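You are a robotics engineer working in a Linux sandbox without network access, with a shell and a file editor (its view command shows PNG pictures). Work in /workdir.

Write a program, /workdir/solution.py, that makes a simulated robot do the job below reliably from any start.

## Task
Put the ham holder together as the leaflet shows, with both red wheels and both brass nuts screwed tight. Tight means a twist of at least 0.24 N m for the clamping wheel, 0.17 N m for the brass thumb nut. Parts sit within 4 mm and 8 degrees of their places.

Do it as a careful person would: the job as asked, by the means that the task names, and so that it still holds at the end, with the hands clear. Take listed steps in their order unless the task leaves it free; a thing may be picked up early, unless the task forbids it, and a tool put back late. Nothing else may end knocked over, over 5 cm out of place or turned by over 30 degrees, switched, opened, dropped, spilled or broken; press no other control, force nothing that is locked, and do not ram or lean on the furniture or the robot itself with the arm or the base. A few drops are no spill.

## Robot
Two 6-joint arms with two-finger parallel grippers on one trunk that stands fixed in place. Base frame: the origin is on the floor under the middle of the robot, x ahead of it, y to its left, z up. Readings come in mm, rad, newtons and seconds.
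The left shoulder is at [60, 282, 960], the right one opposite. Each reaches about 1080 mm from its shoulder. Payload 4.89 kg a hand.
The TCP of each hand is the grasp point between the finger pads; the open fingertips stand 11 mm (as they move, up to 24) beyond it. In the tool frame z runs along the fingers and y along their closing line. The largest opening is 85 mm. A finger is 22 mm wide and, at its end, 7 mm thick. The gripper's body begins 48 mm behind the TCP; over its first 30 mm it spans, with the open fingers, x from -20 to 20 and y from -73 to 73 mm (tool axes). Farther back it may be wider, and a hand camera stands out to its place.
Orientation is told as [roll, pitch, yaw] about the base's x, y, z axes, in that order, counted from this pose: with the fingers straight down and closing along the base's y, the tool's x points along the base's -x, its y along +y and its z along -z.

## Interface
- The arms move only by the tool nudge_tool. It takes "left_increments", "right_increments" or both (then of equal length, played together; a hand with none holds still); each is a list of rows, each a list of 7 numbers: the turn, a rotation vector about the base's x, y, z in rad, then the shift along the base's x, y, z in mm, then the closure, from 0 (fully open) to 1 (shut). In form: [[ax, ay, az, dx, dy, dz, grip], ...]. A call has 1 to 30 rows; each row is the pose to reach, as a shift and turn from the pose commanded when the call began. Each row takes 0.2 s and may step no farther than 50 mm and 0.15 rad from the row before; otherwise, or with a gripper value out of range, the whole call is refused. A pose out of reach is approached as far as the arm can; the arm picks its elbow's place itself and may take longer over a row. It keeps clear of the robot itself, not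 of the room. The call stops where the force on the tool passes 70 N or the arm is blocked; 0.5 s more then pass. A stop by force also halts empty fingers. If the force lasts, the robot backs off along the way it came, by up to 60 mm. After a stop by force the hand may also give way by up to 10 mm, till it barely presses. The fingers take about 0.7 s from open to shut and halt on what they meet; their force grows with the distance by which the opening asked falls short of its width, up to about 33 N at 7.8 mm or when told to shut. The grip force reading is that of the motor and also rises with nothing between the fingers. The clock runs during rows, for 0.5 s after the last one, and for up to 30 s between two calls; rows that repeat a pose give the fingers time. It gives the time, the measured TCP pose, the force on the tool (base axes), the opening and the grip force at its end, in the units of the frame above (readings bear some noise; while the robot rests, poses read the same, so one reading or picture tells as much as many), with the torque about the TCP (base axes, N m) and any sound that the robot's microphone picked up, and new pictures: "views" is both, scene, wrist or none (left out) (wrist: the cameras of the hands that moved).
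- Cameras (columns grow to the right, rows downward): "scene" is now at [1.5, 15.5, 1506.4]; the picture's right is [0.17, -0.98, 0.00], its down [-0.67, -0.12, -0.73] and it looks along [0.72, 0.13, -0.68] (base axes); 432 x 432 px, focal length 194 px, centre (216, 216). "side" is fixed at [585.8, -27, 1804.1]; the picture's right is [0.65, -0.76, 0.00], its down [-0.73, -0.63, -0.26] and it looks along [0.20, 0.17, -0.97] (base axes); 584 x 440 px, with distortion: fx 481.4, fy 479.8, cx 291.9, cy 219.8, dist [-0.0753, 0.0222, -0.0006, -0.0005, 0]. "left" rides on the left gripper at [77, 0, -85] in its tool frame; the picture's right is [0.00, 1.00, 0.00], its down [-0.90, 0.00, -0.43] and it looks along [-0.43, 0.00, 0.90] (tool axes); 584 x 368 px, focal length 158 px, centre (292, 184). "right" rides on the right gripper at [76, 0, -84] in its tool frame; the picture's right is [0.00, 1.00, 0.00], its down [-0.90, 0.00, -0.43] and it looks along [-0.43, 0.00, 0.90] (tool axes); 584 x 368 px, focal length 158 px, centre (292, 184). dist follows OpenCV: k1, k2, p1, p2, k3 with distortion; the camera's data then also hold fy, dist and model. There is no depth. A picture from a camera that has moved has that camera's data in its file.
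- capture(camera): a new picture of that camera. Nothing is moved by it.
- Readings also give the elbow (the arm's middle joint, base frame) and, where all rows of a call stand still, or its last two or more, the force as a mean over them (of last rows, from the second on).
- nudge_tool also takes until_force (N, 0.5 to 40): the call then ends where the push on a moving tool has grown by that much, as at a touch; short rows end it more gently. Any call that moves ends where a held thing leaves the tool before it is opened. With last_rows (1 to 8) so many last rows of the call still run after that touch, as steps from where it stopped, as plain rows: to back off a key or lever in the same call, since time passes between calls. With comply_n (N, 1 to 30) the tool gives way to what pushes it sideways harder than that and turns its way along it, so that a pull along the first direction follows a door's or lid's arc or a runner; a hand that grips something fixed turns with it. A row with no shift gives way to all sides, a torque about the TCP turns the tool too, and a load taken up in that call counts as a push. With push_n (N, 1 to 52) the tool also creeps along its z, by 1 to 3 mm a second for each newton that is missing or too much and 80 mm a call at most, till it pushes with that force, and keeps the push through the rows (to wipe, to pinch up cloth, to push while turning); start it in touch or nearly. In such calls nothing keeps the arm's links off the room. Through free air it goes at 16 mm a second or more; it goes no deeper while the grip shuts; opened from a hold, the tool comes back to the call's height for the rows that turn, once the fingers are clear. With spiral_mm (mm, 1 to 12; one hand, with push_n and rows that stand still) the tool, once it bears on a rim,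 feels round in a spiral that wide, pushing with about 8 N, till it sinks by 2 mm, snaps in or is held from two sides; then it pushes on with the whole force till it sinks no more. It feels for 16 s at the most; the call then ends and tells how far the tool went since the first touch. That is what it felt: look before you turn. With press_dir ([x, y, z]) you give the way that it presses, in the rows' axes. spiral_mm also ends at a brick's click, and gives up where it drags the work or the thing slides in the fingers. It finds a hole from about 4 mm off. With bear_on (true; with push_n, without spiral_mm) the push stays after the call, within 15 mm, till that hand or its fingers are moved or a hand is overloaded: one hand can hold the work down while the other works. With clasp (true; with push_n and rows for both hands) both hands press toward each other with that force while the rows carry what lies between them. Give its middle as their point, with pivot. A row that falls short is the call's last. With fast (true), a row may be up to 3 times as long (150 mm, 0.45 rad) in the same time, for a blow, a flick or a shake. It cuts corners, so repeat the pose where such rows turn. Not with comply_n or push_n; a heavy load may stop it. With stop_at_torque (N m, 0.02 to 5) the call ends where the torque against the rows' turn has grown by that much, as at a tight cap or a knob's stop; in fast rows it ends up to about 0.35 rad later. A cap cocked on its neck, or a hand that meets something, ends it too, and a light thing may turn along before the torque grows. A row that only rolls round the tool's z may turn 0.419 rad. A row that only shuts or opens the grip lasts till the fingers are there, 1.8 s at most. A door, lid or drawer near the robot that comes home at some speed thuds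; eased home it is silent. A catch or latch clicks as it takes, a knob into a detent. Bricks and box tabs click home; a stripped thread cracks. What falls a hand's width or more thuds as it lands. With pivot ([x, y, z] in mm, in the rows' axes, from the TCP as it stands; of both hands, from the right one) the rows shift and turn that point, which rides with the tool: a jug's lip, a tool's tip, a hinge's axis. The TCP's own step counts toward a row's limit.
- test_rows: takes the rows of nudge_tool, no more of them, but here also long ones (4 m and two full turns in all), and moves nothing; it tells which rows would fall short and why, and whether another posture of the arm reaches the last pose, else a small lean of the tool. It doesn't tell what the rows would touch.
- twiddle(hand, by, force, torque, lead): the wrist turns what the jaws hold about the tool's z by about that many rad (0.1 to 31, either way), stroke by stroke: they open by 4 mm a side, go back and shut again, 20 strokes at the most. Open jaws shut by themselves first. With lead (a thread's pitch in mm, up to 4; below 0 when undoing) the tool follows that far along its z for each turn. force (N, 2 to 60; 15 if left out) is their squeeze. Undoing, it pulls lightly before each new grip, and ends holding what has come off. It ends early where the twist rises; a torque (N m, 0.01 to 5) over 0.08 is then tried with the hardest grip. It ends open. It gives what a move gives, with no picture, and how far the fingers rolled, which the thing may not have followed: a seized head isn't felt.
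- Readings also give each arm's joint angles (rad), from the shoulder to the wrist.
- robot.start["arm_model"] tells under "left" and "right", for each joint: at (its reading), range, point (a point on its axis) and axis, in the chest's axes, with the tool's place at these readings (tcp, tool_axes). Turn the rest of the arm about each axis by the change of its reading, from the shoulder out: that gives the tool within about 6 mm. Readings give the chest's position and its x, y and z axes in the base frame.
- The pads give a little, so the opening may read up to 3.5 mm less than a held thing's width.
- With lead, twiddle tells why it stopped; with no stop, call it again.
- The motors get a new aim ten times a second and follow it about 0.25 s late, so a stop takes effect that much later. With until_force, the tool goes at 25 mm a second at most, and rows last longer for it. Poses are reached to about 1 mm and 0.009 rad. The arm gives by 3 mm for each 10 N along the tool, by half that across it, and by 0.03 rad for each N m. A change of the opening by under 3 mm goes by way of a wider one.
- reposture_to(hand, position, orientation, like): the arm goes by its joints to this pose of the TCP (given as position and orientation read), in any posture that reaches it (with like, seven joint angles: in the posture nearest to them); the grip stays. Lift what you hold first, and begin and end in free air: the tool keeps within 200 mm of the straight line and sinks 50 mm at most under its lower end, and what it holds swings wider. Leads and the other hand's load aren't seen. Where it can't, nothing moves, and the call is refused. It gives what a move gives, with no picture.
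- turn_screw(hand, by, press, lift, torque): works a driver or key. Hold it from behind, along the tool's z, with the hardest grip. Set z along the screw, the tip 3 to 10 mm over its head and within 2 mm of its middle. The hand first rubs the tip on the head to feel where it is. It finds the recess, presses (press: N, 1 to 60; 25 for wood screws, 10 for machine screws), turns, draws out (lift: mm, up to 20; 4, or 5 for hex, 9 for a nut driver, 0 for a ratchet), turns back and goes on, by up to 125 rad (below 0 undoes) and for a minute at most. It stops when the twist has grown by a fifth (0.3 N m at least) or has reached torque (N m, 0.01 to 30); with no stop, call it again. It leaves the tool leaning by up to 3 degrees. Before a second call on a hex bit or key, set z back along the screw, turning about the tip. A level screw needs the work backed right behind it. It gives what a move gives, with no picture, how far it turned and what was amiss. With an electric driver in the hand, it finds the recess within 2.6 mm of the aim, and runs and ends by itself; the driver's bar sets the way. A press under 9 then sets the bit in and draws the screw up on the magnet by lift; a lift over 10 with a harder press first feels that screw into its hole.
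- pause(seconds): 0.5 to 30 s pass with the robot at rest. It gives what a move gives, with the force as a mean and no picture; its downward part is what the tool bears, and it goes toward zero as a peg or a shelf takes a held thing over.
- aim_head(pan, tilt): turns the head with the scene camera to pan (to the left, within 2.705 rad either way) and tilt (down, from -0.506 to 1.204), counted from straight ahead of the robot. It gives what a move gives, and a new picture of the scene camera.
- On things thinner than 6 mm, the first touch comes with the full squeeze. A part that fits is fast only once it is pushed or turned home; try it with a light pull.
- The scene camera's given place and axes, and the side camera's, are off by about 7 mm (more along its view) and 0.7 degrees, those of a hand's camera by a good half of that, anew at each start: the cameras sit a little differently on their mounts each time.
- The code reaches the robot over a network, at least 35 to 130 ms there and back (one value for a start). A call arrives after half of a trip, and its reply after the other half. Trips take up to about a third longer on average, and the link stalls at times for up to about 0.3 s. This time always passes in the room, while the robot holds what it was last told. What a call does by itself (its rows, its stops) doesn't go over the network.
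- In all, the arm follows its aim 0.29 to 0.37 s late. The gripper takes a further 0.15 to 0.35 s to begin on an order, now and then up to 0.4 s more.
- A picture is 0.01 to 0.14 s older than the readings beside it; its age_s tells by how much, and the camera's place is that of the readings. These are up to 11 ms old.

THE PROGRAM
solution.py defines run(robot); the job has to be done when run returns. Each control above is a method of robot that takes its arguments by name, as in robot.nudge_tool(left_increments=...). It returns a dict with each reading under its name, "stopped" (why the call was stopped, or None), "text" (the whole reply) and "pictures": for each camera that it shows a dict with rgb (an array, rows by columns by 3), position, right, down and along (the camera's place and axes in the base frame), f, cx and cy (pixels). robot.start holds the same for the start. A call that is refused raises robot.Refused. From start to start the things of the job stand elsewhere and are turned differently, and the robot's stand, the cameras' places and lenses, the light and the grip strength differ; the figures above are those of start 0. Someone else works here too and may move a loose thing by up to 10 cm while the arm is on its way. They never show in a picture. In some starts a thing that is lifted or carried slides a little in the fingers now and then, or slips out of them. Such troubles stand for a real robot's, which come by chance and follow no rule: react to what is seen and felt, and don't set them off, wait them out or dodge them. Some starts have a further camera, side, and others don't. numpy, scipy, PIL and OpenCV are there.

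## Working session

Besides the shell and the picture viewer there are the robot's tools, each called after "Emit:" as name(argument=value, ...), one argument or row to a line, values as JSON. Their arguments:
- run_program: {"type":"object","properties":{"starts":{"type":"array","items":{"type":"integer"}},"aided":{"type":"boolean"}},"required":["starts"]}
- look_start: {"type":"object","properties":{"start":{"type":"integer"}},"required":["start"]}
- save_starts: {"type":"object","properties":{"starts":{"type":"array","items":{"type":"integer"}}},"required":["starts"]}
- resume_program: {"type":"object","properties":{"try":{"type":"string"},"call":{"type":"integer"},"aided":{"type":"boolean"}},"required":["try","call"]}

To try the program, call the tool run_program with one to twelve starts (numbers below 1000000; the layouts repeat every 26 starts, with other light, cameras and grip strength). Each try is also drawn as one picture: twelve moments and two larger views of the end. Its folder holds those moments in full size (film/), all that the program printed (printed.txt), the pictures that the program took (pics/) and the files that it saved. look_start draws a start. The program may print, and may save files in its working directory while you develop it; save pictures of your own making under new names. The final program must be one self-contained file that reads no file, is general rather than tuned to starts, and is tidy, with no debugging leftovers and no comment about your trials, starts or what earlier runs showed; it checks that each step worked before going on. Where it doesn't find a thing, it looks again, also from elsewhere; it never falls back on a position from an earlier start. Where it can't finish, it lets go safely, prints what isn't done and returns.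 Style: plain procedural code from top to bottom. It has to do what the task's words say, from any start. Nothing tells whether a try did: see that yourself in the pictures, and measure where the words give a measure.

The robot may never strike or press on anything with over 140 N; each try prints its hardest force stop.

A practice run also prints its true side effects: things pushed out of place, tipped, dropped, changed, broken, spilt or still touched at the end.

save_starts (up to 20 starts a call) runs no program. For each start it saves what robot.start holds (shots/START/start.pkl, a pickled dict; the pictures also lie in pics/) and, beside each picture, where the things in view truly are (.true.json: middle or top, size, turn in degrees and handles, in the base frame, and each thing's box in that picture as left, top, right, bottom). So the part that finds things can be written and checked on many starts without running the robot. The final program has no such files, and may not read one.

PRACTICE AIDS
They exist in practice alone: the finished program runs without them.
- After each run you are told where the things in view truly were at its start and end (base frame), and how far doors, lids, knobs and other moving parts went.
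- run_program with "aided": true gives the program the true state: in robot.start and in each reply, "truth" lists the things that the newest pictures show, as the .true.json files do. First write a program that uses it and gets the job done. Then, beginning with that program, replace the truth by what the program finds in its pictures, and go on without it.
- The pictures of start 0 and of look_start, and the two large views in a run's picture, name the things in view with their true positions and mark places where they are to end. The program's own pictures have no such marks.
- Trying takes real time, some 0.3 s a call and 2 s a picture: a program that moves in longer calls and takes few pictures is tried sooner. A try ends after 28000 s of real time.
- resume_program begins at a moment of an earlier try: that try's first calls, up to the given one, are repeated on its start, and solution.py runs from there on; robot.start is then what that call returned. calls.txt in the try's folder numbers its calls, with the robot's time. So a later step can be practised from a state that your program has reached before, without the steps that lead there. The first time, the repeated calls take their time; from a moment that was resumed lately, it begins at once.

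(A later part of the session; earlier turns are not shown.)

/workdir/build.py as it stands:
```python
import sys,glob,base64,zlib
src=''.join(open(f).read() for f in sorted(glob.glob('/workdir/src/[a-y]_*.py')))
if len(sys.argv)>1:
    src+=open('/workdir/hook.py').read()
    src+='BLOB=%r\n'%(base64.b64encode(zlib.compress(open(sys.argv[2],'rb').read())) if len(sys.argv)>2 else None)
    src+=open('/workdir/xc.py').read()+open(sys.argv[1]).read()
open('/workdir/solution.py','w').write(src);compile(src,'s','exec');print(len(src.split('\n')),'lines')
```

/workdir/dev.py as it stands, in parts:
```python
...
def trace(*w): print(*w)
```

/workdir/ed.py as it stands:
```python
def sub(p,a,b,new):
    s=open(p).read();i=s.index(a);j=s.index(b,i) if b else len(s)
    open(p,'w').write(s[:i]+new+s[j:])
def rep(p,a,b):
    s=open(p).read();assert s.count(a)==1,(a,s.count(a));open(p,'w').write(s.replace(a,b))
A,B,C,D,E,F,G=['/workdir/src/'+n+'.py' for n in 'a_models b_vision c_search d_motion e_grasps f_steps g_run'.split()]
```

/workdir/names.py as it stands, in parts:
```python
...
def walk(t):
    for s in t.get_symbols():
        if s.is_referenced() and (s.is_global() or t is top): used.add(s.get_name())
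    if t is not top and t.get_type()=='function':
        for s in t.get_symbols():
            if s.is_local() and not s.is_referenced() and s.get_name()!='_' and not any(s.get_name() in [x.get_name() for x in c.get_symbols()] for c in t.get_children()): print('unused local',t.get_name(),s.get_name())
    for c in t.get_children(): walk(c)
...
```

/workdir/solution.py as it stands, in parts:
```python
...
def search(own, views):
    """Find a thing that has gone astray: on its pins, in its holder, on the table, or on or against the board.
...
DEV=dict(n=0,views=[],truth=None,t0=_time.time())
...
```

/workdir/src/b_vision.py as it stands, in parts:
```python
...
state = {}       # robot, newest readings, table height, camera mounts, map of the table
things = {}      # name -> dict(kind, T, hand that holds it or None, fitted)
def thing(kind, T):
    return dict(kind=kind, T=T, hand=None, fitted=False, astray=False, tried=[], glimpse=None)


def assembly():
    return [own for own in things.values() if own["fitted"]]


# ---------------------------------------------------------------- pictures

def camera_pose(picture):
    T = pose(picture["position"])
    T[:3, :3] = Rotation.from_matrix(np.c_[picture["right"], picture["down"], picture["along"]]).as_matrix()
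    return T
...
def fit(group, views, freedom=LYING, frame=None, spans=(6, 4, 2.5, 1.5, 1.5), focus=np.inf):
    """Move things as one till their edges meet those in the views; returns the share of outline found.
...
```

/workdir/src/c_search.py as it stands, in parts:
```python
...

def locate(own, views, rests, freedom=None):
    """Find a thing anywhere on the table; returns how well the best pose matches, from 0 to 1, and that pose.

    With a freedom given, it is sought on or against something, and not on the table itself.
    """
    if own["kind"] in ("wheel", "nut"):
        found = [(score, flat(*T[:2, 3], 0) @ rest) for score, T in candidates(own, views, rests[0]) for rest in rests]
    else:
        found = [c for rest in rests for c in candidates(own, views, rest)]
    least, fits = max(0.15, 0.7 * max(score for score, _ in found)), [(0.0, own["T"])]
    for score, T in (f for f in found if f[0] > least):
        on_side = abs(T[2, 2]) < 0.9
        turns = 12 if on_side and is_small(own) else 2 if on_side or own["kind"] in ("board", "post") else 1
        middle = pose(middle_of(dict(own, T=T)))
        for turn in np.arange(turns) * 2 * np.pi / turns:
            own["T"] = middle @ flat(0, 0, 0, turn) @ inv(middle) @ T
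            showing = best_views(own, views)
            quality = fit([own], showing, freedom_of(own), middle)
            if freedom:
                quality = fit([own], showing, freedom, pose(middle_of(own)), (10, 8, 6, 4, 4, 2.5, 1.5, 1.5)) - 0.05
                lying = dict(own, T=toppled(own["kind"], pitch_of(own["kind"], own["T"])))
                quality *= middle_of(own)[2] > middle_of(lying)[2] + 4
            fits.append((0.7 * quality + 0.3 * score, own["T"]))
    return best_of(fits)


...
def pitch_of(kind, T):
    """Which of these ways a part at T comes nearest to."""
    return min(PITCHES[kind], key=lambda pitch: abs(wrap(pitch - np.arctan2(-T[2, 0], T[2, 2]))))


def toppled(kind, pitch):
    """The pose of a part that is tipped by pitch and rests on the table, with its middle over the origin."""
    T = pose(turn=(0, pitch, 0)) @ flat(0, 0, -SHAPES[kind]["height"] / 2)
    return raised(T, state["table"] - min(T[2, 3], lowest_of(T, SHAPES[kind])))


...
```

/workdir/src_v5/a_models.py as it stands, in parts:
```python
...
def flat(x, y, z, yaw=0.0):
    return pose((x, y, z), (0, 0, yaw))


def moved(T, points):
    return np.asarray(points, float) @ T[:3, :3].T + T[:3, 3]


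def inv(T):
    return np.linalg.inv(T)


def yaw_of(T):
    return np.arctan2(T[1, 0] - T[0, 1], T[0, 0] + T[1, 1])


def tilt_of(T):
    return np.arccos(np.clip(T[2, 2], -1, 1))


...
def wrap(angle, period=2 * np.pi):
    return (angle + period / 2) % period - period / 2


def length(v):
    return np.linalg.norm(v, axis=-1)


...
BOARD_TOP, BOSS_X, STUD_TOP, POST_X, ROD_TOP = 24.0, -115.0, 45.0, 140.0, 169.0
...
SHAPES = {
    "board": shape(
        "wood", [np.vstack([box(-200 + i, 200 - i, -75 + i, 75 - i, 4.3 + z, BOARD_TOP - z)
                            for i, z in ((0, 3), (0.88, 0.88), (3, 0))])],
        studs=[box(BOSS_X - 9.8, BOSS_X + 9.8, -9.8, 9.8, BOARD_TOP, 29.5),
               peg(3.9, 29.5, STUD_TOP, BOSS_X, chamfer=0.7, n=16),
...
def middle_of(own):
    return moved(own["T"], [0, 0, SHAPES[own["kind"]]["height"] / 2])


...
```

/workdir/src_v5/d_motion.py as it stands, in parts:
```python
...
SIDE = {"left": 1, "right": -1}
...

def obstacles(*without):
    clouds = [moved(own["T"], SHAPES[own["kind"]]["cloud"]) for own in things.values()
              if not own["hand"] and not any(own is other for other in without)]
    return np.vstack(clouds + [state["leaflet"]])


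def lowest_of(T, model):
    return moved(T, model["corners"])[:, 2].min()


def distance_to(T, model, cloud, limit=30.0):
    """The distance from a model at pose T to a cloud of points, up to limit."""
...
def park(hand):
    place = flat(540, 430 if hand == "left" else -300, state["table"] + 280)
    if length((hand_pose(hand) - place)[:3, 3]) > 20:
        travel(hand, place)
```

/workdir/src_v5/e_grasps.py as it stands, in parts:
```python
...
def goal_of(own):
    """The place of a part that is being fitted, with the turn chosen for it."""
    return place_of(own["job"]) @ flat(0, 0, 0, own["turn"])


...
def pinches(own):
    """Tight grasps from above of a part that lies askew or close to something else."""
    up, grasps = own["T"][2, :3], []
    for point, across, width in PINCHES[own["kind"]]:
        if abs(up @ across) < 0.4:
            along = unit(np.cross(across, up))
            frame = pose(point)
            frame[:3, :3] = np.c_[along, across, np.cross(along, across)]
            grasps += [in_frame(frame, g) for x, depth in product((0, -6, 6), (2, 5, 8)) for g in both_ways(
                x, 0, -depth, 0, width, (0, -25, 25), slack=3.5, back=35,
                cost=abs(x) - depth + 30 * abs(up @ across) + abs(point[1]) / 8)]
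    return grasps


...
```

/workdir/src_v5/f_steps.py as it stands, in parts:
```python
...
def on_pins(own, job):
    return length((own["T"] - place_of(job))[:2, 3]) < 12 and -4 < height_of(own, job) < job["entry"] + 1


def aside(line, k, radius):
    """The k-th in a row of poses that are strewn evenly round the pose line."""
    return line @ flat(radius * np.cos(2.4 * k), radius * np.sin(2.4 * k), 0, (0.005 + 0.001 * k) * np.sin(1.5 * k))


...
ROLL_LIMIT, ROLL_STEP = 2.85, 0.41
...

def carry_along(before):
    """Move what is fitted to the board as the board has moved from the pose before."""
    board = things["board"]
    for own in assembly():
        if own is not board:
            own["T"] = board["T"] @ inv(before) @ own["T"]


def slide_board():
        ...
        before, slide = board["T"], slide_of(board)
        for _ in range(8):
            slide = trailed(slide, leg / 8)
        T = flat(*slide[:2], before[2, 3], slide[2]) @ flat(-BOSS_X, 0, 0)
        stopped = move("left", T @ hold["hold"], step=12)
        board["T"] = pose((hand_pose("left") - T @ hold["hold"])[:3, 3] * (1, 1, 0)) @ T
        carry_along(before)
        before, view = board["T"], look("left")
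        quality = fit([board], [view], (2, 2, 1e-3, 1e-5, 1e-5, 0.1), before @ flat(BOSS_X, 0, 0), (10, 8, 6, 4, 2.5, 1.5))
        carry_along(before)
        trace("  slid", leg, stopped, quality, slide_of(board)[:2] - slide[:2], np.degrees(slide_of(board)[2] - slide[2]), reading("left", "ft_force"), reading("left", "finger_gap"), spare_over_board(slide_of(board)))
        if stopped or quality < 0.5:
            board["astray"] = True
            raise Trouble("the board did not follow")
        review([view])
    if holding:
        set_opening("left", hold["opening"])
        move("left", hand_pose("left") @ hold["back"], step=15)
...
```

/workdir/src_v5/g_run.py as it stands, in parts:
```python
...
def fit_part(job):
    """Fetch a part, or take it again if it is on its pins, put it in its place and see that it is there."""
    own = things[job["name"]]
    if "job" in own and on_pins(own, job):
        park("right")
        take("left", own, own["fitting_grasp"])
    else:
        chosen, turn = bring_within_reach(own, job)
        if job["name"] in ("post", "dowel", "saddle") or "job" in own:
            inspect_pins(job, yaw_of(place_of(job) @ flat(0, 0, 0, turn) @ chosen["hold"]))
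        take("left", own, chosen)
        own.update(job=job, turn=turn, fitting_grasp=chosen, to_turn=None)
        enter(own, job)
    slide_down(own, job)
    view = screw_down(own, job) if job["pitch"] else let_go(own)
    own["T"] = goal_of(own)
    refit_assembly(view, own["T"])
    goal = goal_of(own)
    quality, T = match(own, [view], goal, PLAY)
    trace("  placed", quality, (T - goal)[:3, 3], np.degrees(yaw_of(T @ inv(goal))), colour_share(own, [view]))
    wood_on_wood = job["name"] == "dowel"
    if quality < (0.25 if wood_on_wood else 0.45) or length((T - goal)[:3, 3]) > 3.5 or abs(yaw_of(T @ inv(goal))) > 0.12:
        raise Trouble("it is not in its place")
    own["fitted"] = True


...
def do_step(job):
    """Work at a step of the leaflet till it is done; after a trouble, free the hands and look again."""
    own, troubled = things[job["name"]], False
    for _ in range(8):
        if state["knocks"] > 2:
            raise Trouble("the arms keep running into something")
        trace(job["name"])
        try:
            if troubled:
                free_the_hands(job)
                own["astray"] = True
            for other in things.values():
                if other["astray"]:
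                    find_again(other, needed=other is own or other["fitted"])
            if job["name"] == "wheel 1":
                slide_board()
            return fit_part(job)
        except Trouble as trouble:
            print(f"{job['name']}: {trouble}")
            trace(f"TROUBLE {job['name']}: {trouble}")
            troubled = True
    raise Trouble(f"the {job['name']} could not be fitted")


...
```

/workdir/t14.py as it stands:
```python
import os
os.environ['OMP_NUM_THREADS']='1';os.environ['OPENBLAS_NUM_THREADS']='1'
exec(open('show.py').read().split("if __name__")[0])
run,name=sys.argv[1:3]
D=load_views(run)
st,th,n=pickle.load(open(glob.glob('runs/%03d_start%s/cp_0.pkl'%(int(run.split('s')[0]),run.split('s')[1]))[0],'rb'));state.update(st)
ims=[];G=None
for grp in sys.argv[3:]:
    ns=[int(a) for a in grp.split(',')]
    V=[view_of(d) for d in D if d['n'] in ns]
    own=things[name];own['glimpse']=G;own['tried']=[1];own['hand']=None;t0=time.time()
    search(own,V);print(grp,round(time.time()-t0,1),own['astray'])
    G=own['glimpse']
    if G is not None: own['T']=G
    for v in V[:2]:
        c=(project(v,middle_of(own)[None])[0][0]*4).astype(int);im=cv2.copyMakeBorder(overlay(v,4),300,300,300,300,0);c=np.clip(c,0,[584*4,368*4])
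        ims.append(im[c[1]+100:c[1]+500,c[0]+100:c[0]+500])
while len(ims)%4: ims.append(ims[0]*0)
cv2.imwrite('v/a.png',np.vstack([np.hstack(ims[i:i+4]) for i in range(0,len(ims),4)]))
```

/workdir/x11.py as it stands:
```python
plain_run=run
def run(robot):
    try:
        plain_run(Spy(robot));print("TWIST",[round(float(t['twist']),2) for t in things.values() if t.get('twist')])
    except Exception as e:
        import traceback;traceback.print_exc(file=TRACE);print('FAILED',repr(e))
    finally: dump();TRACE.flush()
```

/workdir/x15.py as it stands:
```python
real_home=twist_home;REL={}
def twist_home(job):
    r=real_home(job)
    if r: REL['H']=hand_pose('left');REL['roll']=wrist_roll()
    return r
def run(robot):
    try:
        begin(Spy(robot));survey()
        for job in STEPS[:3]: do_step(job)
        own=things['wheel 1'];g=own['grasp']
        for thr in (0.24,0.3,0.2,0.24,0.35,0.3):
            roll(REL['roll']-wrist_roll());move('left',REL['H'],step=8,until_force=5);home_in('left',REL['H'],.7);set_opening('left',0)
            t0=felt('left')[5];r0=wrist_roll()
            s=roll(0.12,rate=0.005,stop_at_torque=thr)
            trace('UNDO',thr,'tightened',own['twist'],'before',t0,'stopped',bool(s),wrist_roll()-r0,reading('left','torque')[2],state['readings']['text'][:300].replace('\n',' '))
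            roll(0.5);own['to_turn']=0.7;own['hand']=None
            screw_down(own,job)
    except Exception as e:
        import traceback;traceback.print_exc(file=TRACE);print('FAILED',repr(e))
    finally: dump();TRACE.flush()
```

View /workdir/v/b.png

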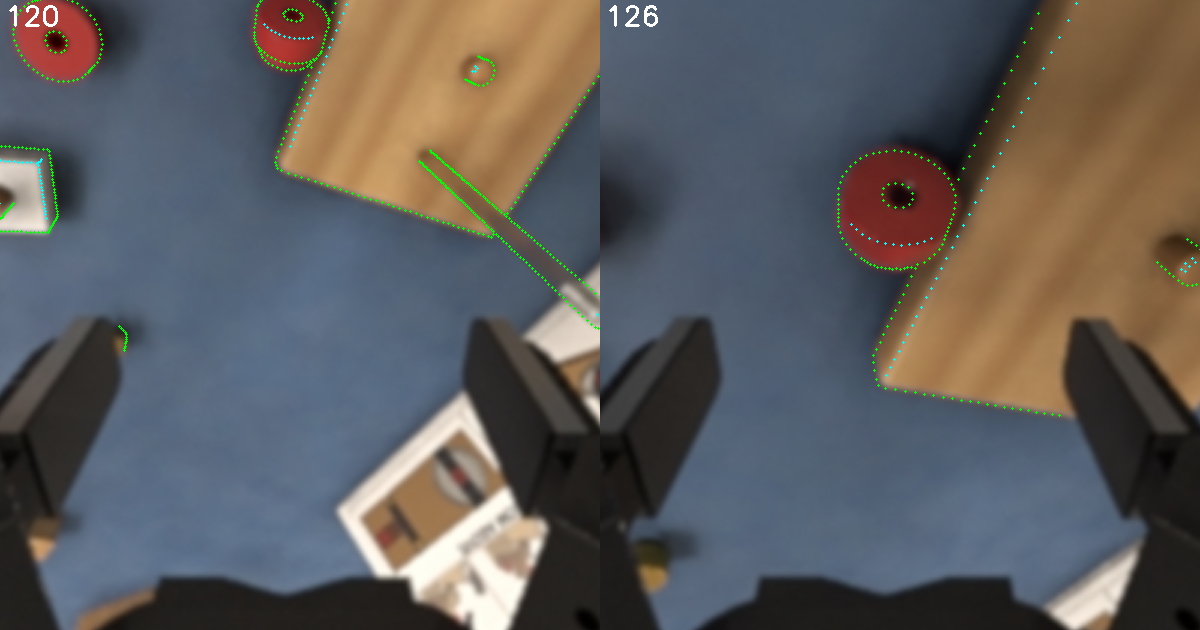

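View /workdir/v/a.png

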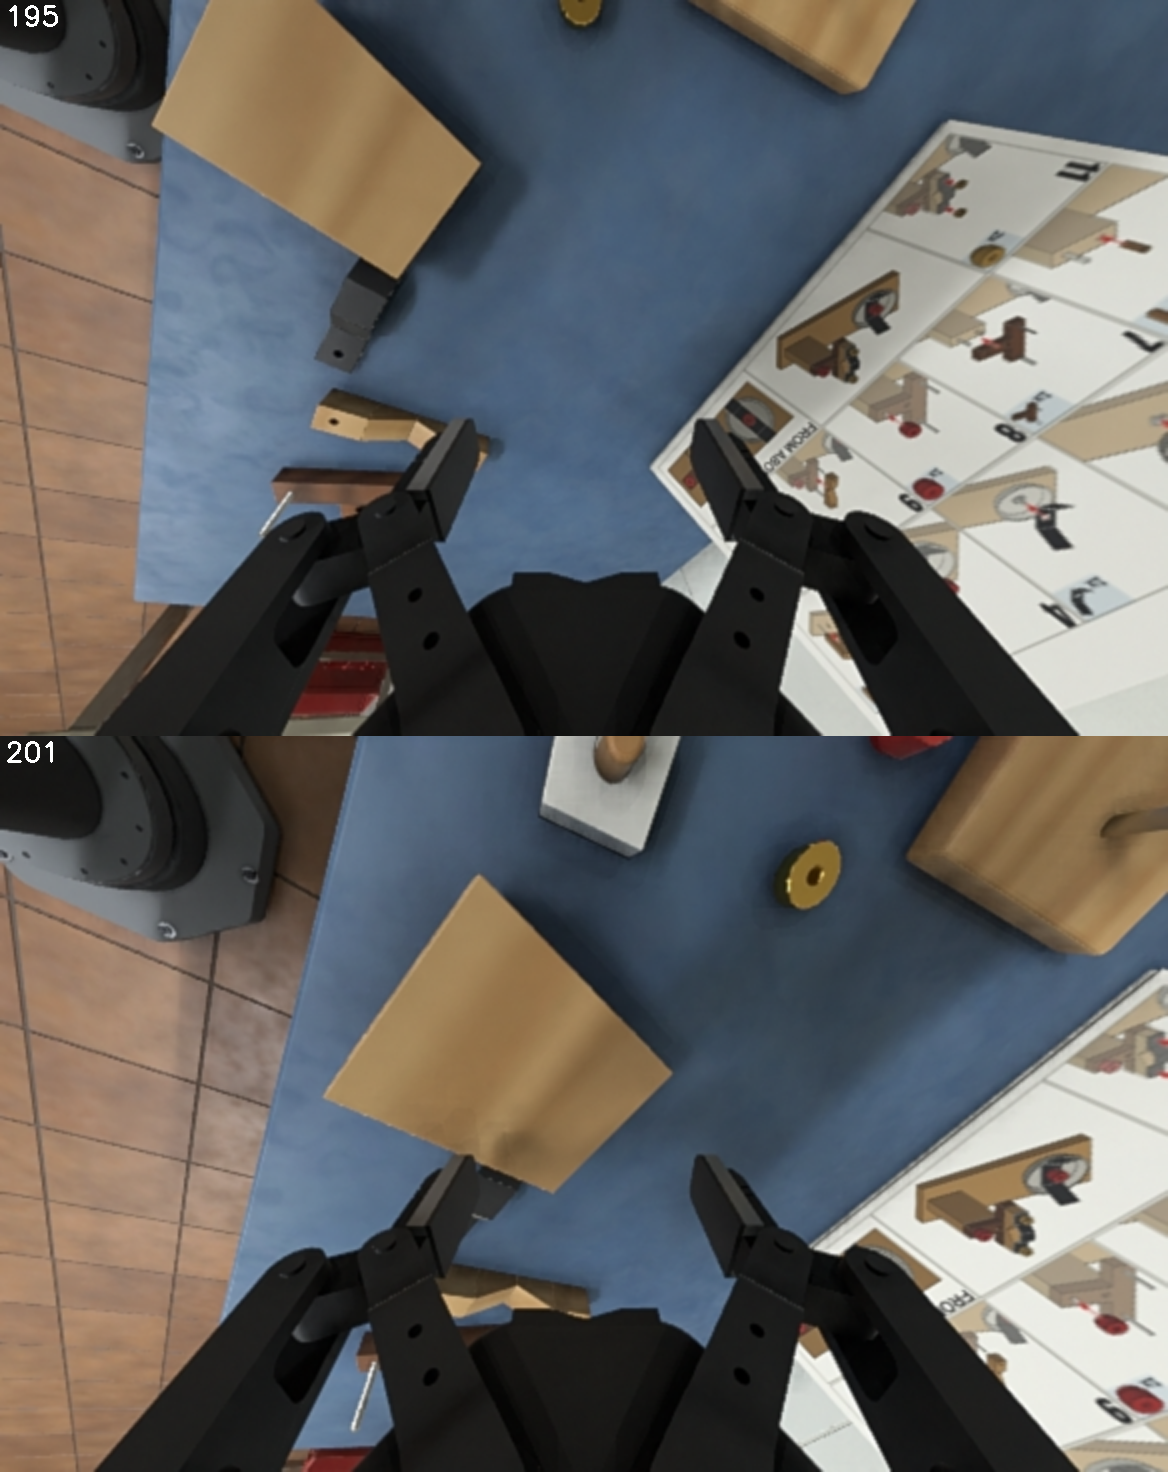

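```bash
cd /workdir && cat > /tmp/e.py <<'EOF'
exec(open('/workdir/ed.py').read())
rep(B,'''    return dict(kind=kind, T=T, hand=None, fitted=False, astray=False, tried=[], glimpse=None)''',
'''    return dict(kind=kind, T=T, hand=None, fitted=False, astray=False, tried=[], glimpse=None, weighs=np.zeros(6))''')
rep(B,'''def assembly():
    return [own for own in things.values() if own["fitted"]]
''','''def assembly():
    return [own for own in things.values() if own["fitted"]]


def cloud_of_things(*without):
    """Points all over the things that no hand holds."""
    return np.vstack([moved(own["T"], SHAPES[own["kind"]]["cloud"]) for own in things.values()
                      if not own["hand"] and not any(own is other for other in without)])
''')
sub(D,'def obstacles(','def lowest_of(','''def obstacles(*without):
    return np.vstack([cloud_of_things(*without), state["leaflet"]])


''')
rep(C,'''                lying = dict(own, T=toppled(own["kind"], pitch_of(own["kind"], own["T"])))
                quality *= middle_of(own)[2] > middle_of(lying)[2] + 4
''','''                quality *= is_propped(own)
''')
rep(C,'''def locate(own, views, rests, freedom=None):''','''def is_propped(own):
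    """Whether a thing is higher than it would lie on the table, and another is there to bear it."""
    lying = dict(own, T=toppled(own["kind"], pitch_of(own["kind"], own["T"])))
    return middle_of(own)[2] > middle_of(lying)[2] + 4 \\
        and distance_to(own["T"], SHAPES[own["kind"]], cloud_of_things(own)) < 8


def locate(own, views, rests, freedom=None):''')
rep(D,'place = flat(540, 430 if hand == "left" else -300, state["table"] + 280)','place = flat(500, 560 * SIDE[hand], state["table"] + 280)')
rep(E,'if abs(up @ across) < 0.4:','if abs(up @ across) < 0.58:')
rep(G,'''    if "job" in own and on_pins(own, job):
        park("right")
''','''    if "job" in own and in_line(own, job):
        park("right")
        own["T"] = own["T"] @ flat(0, 0, 0, whole_periods(own))
''')
rep(F,'''def aside(line, k, radius):''','''def whole_periods(own):
    """The turn that leaves a part's looks as they are and brings it nearest to the turn chosen for its place."""
    off = yaw_of(inv(goal_of(own)) @ own["T"])
    return wrap(off, SHAPES[own["kind"]]["period"]) - off


def in_line(own, job):
    """Whether a part rests on its pins so that it need only go straight down."""
    off = inv(goal_of(own)) @ own["T"] @ flat(0, 0, 0, whole_periods(own))
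    return on_pins(own, job) and length(off[:2, 3]) < 3.5 and abs(yaw_of(off)) < 0.12 and tilt_of(off) < 0.3


def aside(line, k, radius):''')
EOF
python3 /tmp/e.py; cat dev.py | head -30; sed -i "s/^CASES=.*/CASES=[('36s1',81,'nut 1'),('36s1',171,'wheel 1'),('39s20',113,'wheel 1'),('39s20',126,'wheel 1'),('39s20',152,'wheel 1'),('36s1',268,'bar'),('36s1',356,'dowel'),('36s1',566,'saddle')]/" t20.py; python3 t20.py
```

```text
"""offline helpers"""
import glob,pickle,time,json,sys
import numpy as np
np.set_printoptions(suppress=True,precision=2,linewidth=170)
exec(''.join(open(f).read() for f in sorted(glob.glob('/workdir/src/[a-y]_*.py'))))
KIND={'ham holder board':'board','fat dish':'dish','ham cradle':'cradle','wooden post':'post','dowel':'dowel','cross arm':'arm','hoof saddle':'saddle','clamp bar':'bar','clamping wheel':'wheel','brass thumb nut':'nut','dowel holder':'holder'}
def true_things(tr):
    out={}
    for t in tr:
        if t['name'] not in KIND: continue
        k=KIND[t['name']];n=k
        if k in('wheel','nut'): n=k+('2' if k+'1' in out else '1')
        T=flat(*t['centre'][:2],t['foot_top_z'][0],np.radians(t['yaw']))
        if k=='arm':T=T@flat(10.5,0,0)
        out[n]=thing(k,T)
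    return out
def init_from_start(st):
    state['mount']={};state['correction']={h:np.eye(4) for h in HANDS};state['table']=740.
    for h in HANDS:
        T=pose(st[h+'_position']);T[:3,:3]=Rotation.from_euler('xyz',st[h+'_orientation']).as_matrix()
        state['mount'][h]=inv(T)@camera_pose(st['pictures'][h])
def overlay(view,k=3,ts=None,fingers=False):
    im=cv2.resize(view['rgb'].clip(0,255).astype(np.uint8),None,fx=k,fy=k,interpolation=cv2.INTER_CUBIC)
    al=[t for t in things.values() if t['T'] is not None]
    for t in (ts or al):
        e,o=visible_edges(view,t,al)
        if len(e):
            for p,oo in zip(project(view,moved(t['T'],e[:,:3]))[0],o):
                cv2.circle(im,tuple(np.round((p+.5)*k-.5).astype(int)),1,(0,255,0) if oo else (0,255,255),-1)
    if fingers:
36s1 nut 1 3.14 [713.97 -12.5  747.8 ] [180. 180.] 56 [0, 0] near 1.1
   plan left [  0.   0. 180.] [682.   30.  755.8] 10.8
36s1 wheel 1 3.14 [710.81 286.77 749.8 ] [ 180. -180.] 56 [8, 4] near 19.5
   plan left [30. 60. 90.] [664.  254.  756.8] 1.5
39s20 wheel 1 1.08 [773.69 435.56 756.67] [ 61.88 116.84] 56 [0, 0] near 1.7
   plan left [36.93 36.93 61.88] [721.98 454.13 751.95] 3.5
39s20 wheel 1 1.08 [773.43 436.01 756.26] [ 56.53 116.49] 56 [0, 0] near 1.8
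   plan left [40.89 36.93 61.88] [721.93 454.11 751.95] 3.4
39s20 wheel 1 1.08 [773.63 436.04 756.47] [ 56.31 118.31] 56 [0, 0] near 1.6
   plan left [41.05 36.93 61.88] [722.18 454.24 751.95] 4.3
36s1 bar 0 [805.29 129.04 765.8 ] [  12.32 -131.56] 36 [0, 0] near -0.3
   plan left [ 1.05 12.28  0.  ] [700.  120.  739.8] 3.7
36s1 dowel 1.57 [718.88 191.46 745.8 ] [  90.   -178.45] 56 [0, 0] near 3.7
   plan left [25. 25. 90.] [697.99 138.43 745.8 ] 2.9
36s1 saddle 3.14 [ 761.43 -101.4   752.8 ] [ 180.   -142.35] 2 [0, 0] near 0.9
   plan left [  0.   0. 180.] [ 718.  -186.   765.8] 5.6
```

View /workdir/start0/pics/000_scene.png

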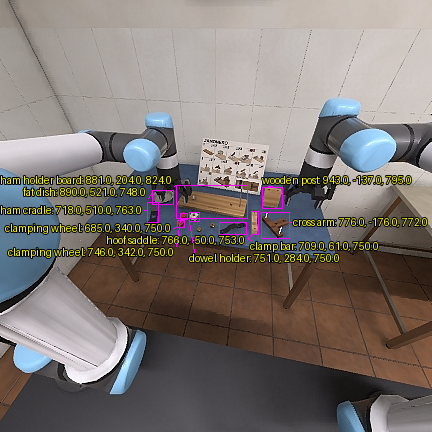

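```bash
cd /workdir && ls shots | wc -l && python3 - <<'EOF'
import cv2,pickle,glob,numpy as np
ims=[]
for s in sorted(int(p.split('/')[1]) for p in glob.glob('shots/*/start.pkl'))[:26]:
    st=pickle.load(open(f'shots/{s}/start.pkl','rb'));p=st['pictures']['scene'];im=np.ascontiguousarray(p['rgb'][...,::-1])
    for P in ((500,560,1020),(500,-560,1020),(500,560,740),(500,-560,740)):
        d=np.array(P)-p['position'];u=p['cx']+p['f']*(d@p['right'])/(d@p['along']);v=p['cy']+p['f']*(d@p['down'])/(d@p['along']);cv2.circle(im,(int(u),int(v)),5,(0,0,255) if P[2]>800 else (0,255,0),-1)
    ims.append(cv2.resize(im,(280,280),interpolation=cv2.INTER_AREA))
while len(ims)%6: ims.append(ims[0]*0)
cv2.imwrite('v/a.png',np.vstack([np.hstack(ims[i:i+6]) for i in range(0,len(ims),6)]))
EOF
```

```text
26
```

View /workdir/v/a.png

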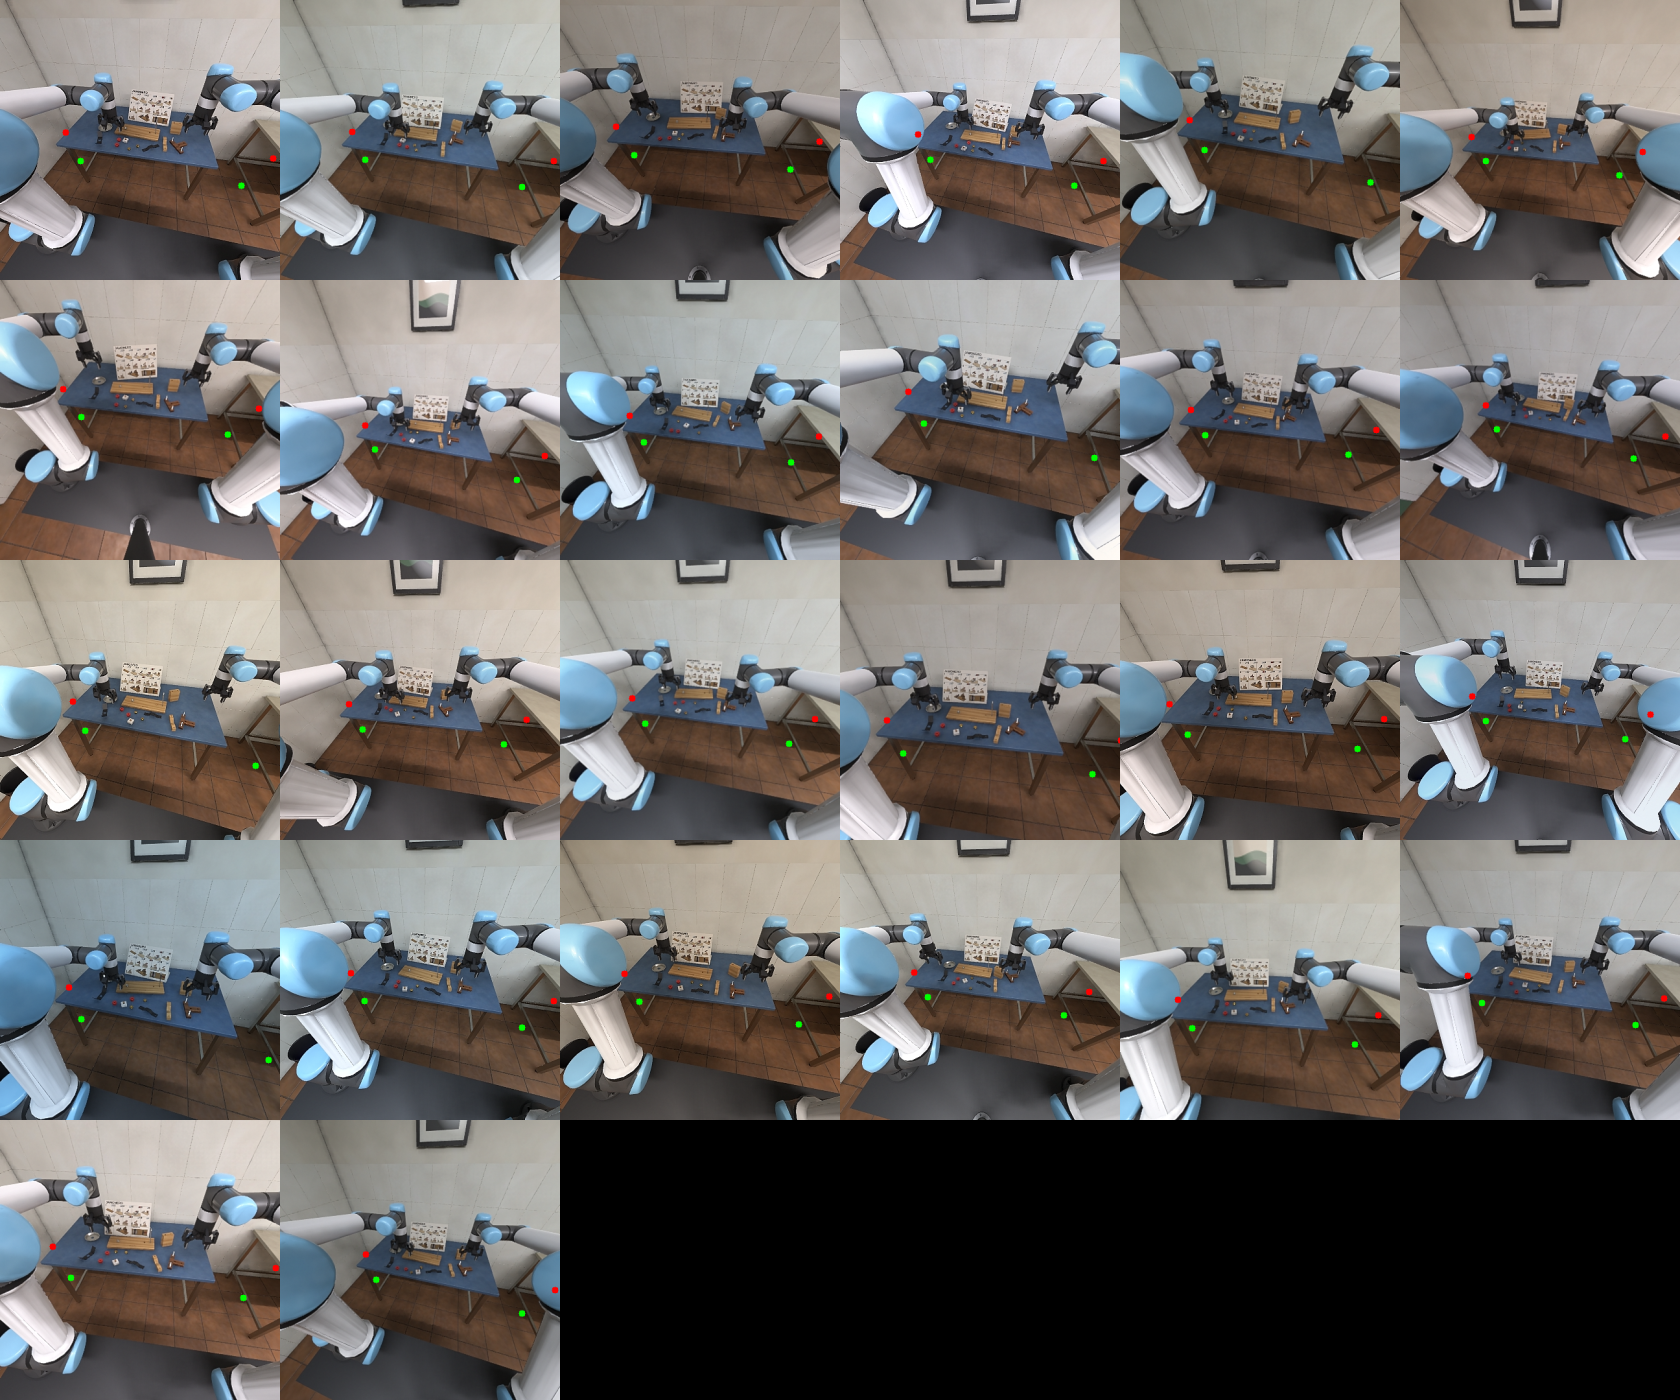

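```bash
cd /workdir && cat > clean.py <<'EOF'
"""Build the final solution.py from src/, without the development lines."""
import glob,re,ast,builtins,sys
src=''.join(open(f).read() for f in sorted(glob.glob('/workdir/src/[a-y]_*.py')))
lines=[l for l in src.split('\n') if not re.search(r'# dev$|^\s*trace\(|: trace\(',l)]
out='\n'.join(lines);tree=ast.parse(out)
assert not re.search(r'trace|checkpoint|DEV\b|truth',out)
for i,l in enumerate(lines,1):
    if len(l)>120: print('long',i,len(l),l.strip()[:80])
    if l!=l.rstrip(): print('trailing',i)
top={}
for n in tree.body:
    if isinstance(n,ast.FunctionDef): top[n.name]=n
    elif isinstance(n,ast.ClassDef): top[n.name]=n
    elif isinstance(n,ast.Assign):
        for t in ast.walk(n):
            if isinstance(t,ast.Name) and isinstance(t.ctx,ast.Store) and any(t in ast.walk(x) for x in n.targets): top[t.id]=n
    elif isinstance(n,(ast.Import,ast.ImportFrom)):
        for a in n.names: top[a.asname or a.name]=n
loads={n.id for n in ast.walk(tree) if isinstance(n,ast.Name) and isinstance(n.ctx,ast.Load)}
print('unused top-level:',[k for k in top if k not in loads and k!='run'])
for f in tree.body:
    if isinstance(f,ast.FunctionDef):
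        st={n.id for n in ast.walk(f) if isinstance(n,ast.Name) and isinstance(n.ctx,ast.Store)}|{a.arg for a in ast.walk(f) if isinstance(a,ast.arg)}|{n.name for n in ast.walk(f) if isinstance(n,(ast.FunctionDef,ast.ExceptHandler)) and n is not f and n.name}
        ld={n.id for n in ast.walk(f) if isinstance(n,ast.Name) and isinstance(n.ctx,ast.Load)}
        un=[v for v in st-ld if v!='_'];ud=[v for v in ld-st if v not in top and not hasattr(builtins,v)]
        sh=[v for v in st if v in top]
        if un or ud: print(f.name,'unused',un,'undefined',ud)
        if sh and 'shadow' in sys.argv: print(f.name,'shadows',sh)
open('/workdir/solution.py','w').write(out);print(len(lines),'lines')
EOF
python3 clean.py shadow
```

```text
long 1689 123 quality = fit([board], [view], (2, 2, 1e-3, 1e-5, 1e-5, 0.1), before @ flat(BOSS
long 1830 122 if quality < (0.25 if wood_on_wood else 0.45) or length((T - goal)[:3, 3]) > 3.5
unused top-level: []
match_edges shadows ['step']
slopes shadows ['match']
top_view shadows ['lower']
way shadows ['step']
move shadows ['step']
arm_at shadows ['roll']
spare_reach shadows ['roll']
free_way shadows ['step']
grasp shadows ['take']
usable_grasps shadows ['take']
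work_loose shadows ['step']
views_all_over shadows ['roll']
1905 lines
```

```bash
cd /workdir && cat > /tmp/e.py <<'EOF'
import re,glob
exec(open('/workdir/ed.py').read())
def rename(pattern,new,files):
    for f in files:
        s=open(f).read();t=re.sub(pattern,new,s)
        if t!=s: open(f,'w').write(t)
S=sorted(glob.glob('/workdir/src/*.py'));H=['/workdir/x13.py','/workdir/x14.py','/workdir/x15.py','/workdir/t14.py']
rename(r'(?<![\w.])step\(', 'leaflet_step(',[E])
rename(r'(?<![\w.])match\(', 'locate_near(',S+H)
rename(r'(?<![\w.])roll\(', 'roll_hand(',S+H)
rename(r'(?<![\w.])lower\(', 'ease_down(',S+H)
rename(r'(?<![\w.])take\(', 'pick_up(',S+H)
rep(F,'''        quality = fit([board], [view], (2, 2, 1e-3, 1e-5, 1e-5, 0.1), before @ flat(BOSS_X, 0, 0), (10, 8, 6, 4, 2.5, 1.5))
''','''        quality = fit([board], [view], DRAWN, before @ flat(BOSS_X, 0, 0), (10, 8, 6, 4, 2.5, 1.5))
''')
rep(F,'''def carry_along(before):''','''DRAWN = (2, 2, 1e-3, 1e-5, 1e-5, 0.1)      # freedom of the board while the fingers hold its stud


def carry_along(before):''')
rep(G,'''    wood_on_wood = job["name"] == "dowel"
    if quality < (0.25 if wood_on_wood else 0.45) or length((T - goal)[:3, 3]) > 3.5 or abs(yaw_of(T @ inv(goal))) > 0.12:
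''','''    least = 0.25 if job["name"] == "dowel" else 0.45      # wood on wood shows weak edges
    if quality < least or length((T - goal)[:3, 3]) > 3.5 or abs(yaw_of(T @ inv(goal))) > 0.12:
''')
rep(G,'''    except Trouble as trouble:
        print(f"Giving up: {trouble}.")
''','''    except Exception as trouble:
        print(f"Giving up: {trouble}.")
        trace(__import__("traceback").format_exc())
''')
EOF
python3 /tmp/e.py; python3 clean.py shadow; ls runs/037_start30 | head -20
```

```text
long 1638 121 stopped = roll_hand(-by, min(by, max(0, own["to_turn"])) * lead, 0.1 if last els
unused top-level: []
1908 lines
calls.log
calls.txt
cp_0.pkl
cp_1.pkl
cp_10.pkl
cp_11.pkl
cp_2.pkl
cp_3.pkl
cp_4.pkl
cp_5.pkl
cp_6.pkl
cp_7.pkl
cp_8.pkl
cp_9.pkl
film
film.png
pics
printed.txt
solution.py
trace.txt
```

View /workdir/runs/037_start30/film.png

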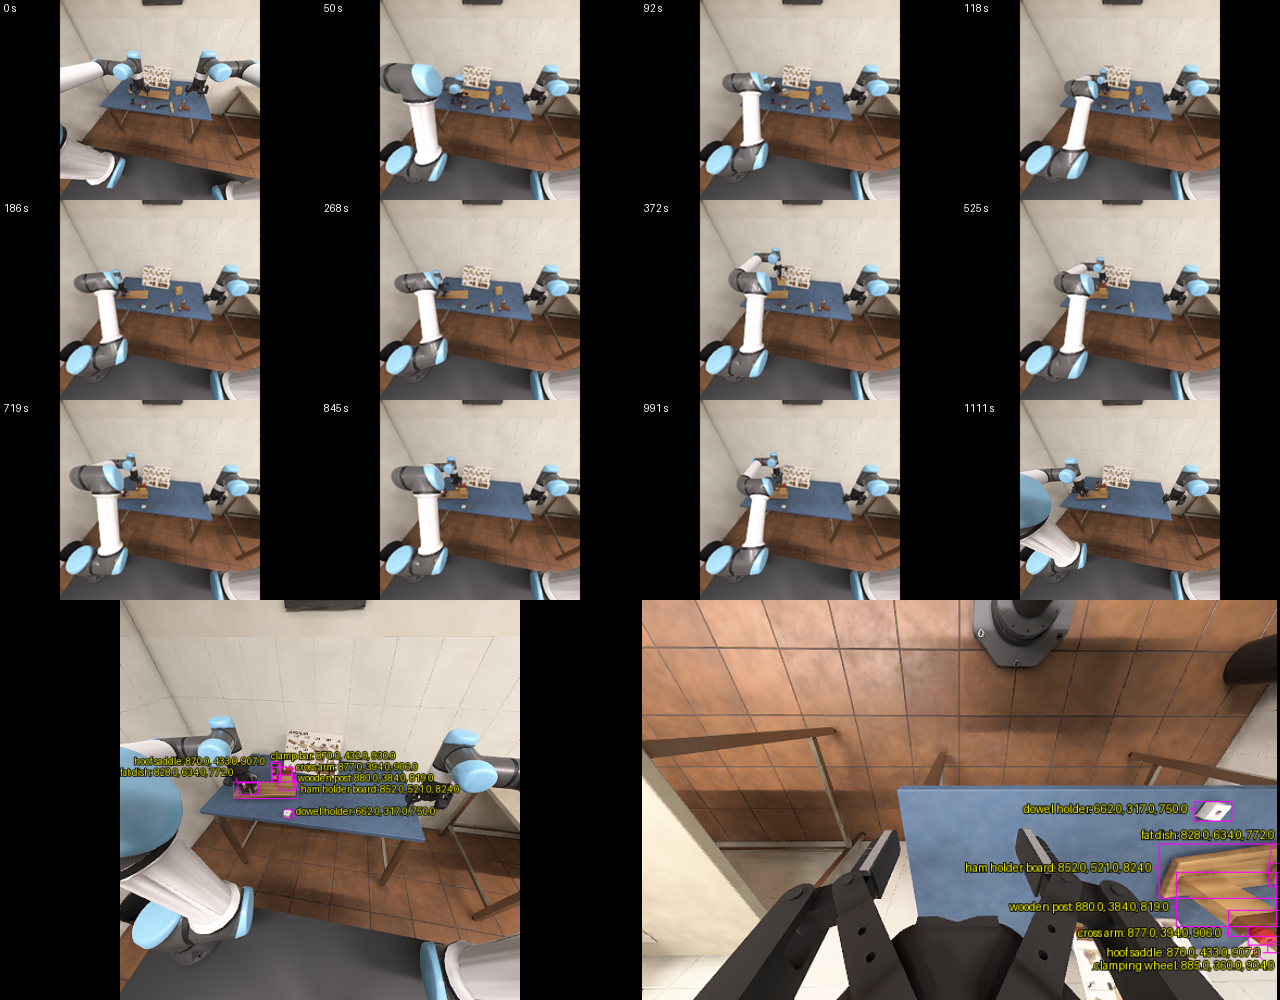

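```bash
cd /workdir && cat > /tmp/e.py <<'EOF'
exec(open('/workdir/ed.py').read())
rep(F,'''        stopped = roll_hand(-by, min(by, max(0, own["to_turn"])) * lead, 0.1 if last else ROLL_STEP, stop_at_torque=0.14)
''','''        sink = min(by, max(0, own["to_turn"])) * lead
        stopped = roll_hand(-by, sink, 0.1 if last else ROLL_STEP, stop_at_torque=0.14)
''')
EOF
python3 /tmp/e.py; python3 clean.py; python3 build.py x11.py; cat sm.py; du -sh runs; df -h /workdir | tail -1
```

```text
unused top-level: []
1909 lines
1992 lines
"""summary of a run: sm.py 034 [-v]"""
import sys,glob,re
for f in sorted(glob.glob(f'runs/{sys.argv[1]}_*/trace.txt'),key=lambda f:int(f.split('start')[1].split('/')[0])):
    cur=None;out=[];tr=[];last=''
    for l in open(f):
        m=re.match(r'\[\d+ t=\d+ r=\d+\] (\S+( \d)?)$',l.strip())
        if m: cur=m.group(1);out.append('|'+cur.replace(' ','')[:3]+cur[-1]*cur[-1].isdigit())
        m=re.search(r'  lower (\w+) (\S+)',l)
        if m and m.group(1)=='True': out.append(str(round(float(m.group(2)))))
        if ' shift ' in l: out.append('sh')
        if 'TROUBLE' in l: out.append('TR');tr.append(l.strip()[:110])
        if 'SOUND' in l or '70 N' in l or 'blocked' in l: tr.append(l.strip()[:130])
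        if l.startswith('['): last=l.split(']')[0]
    print(f.split('/')[1],last+']',' '.join(out).replace(' |','|'))
    for t in tr[:8]: print('      ',t)
    print('      ',open(f.replace('trace','printed')).read().strip().split('\n')[-1][:150])
4.9G	runs
/dev/vda        252G  6.4G   75G   8% /
```

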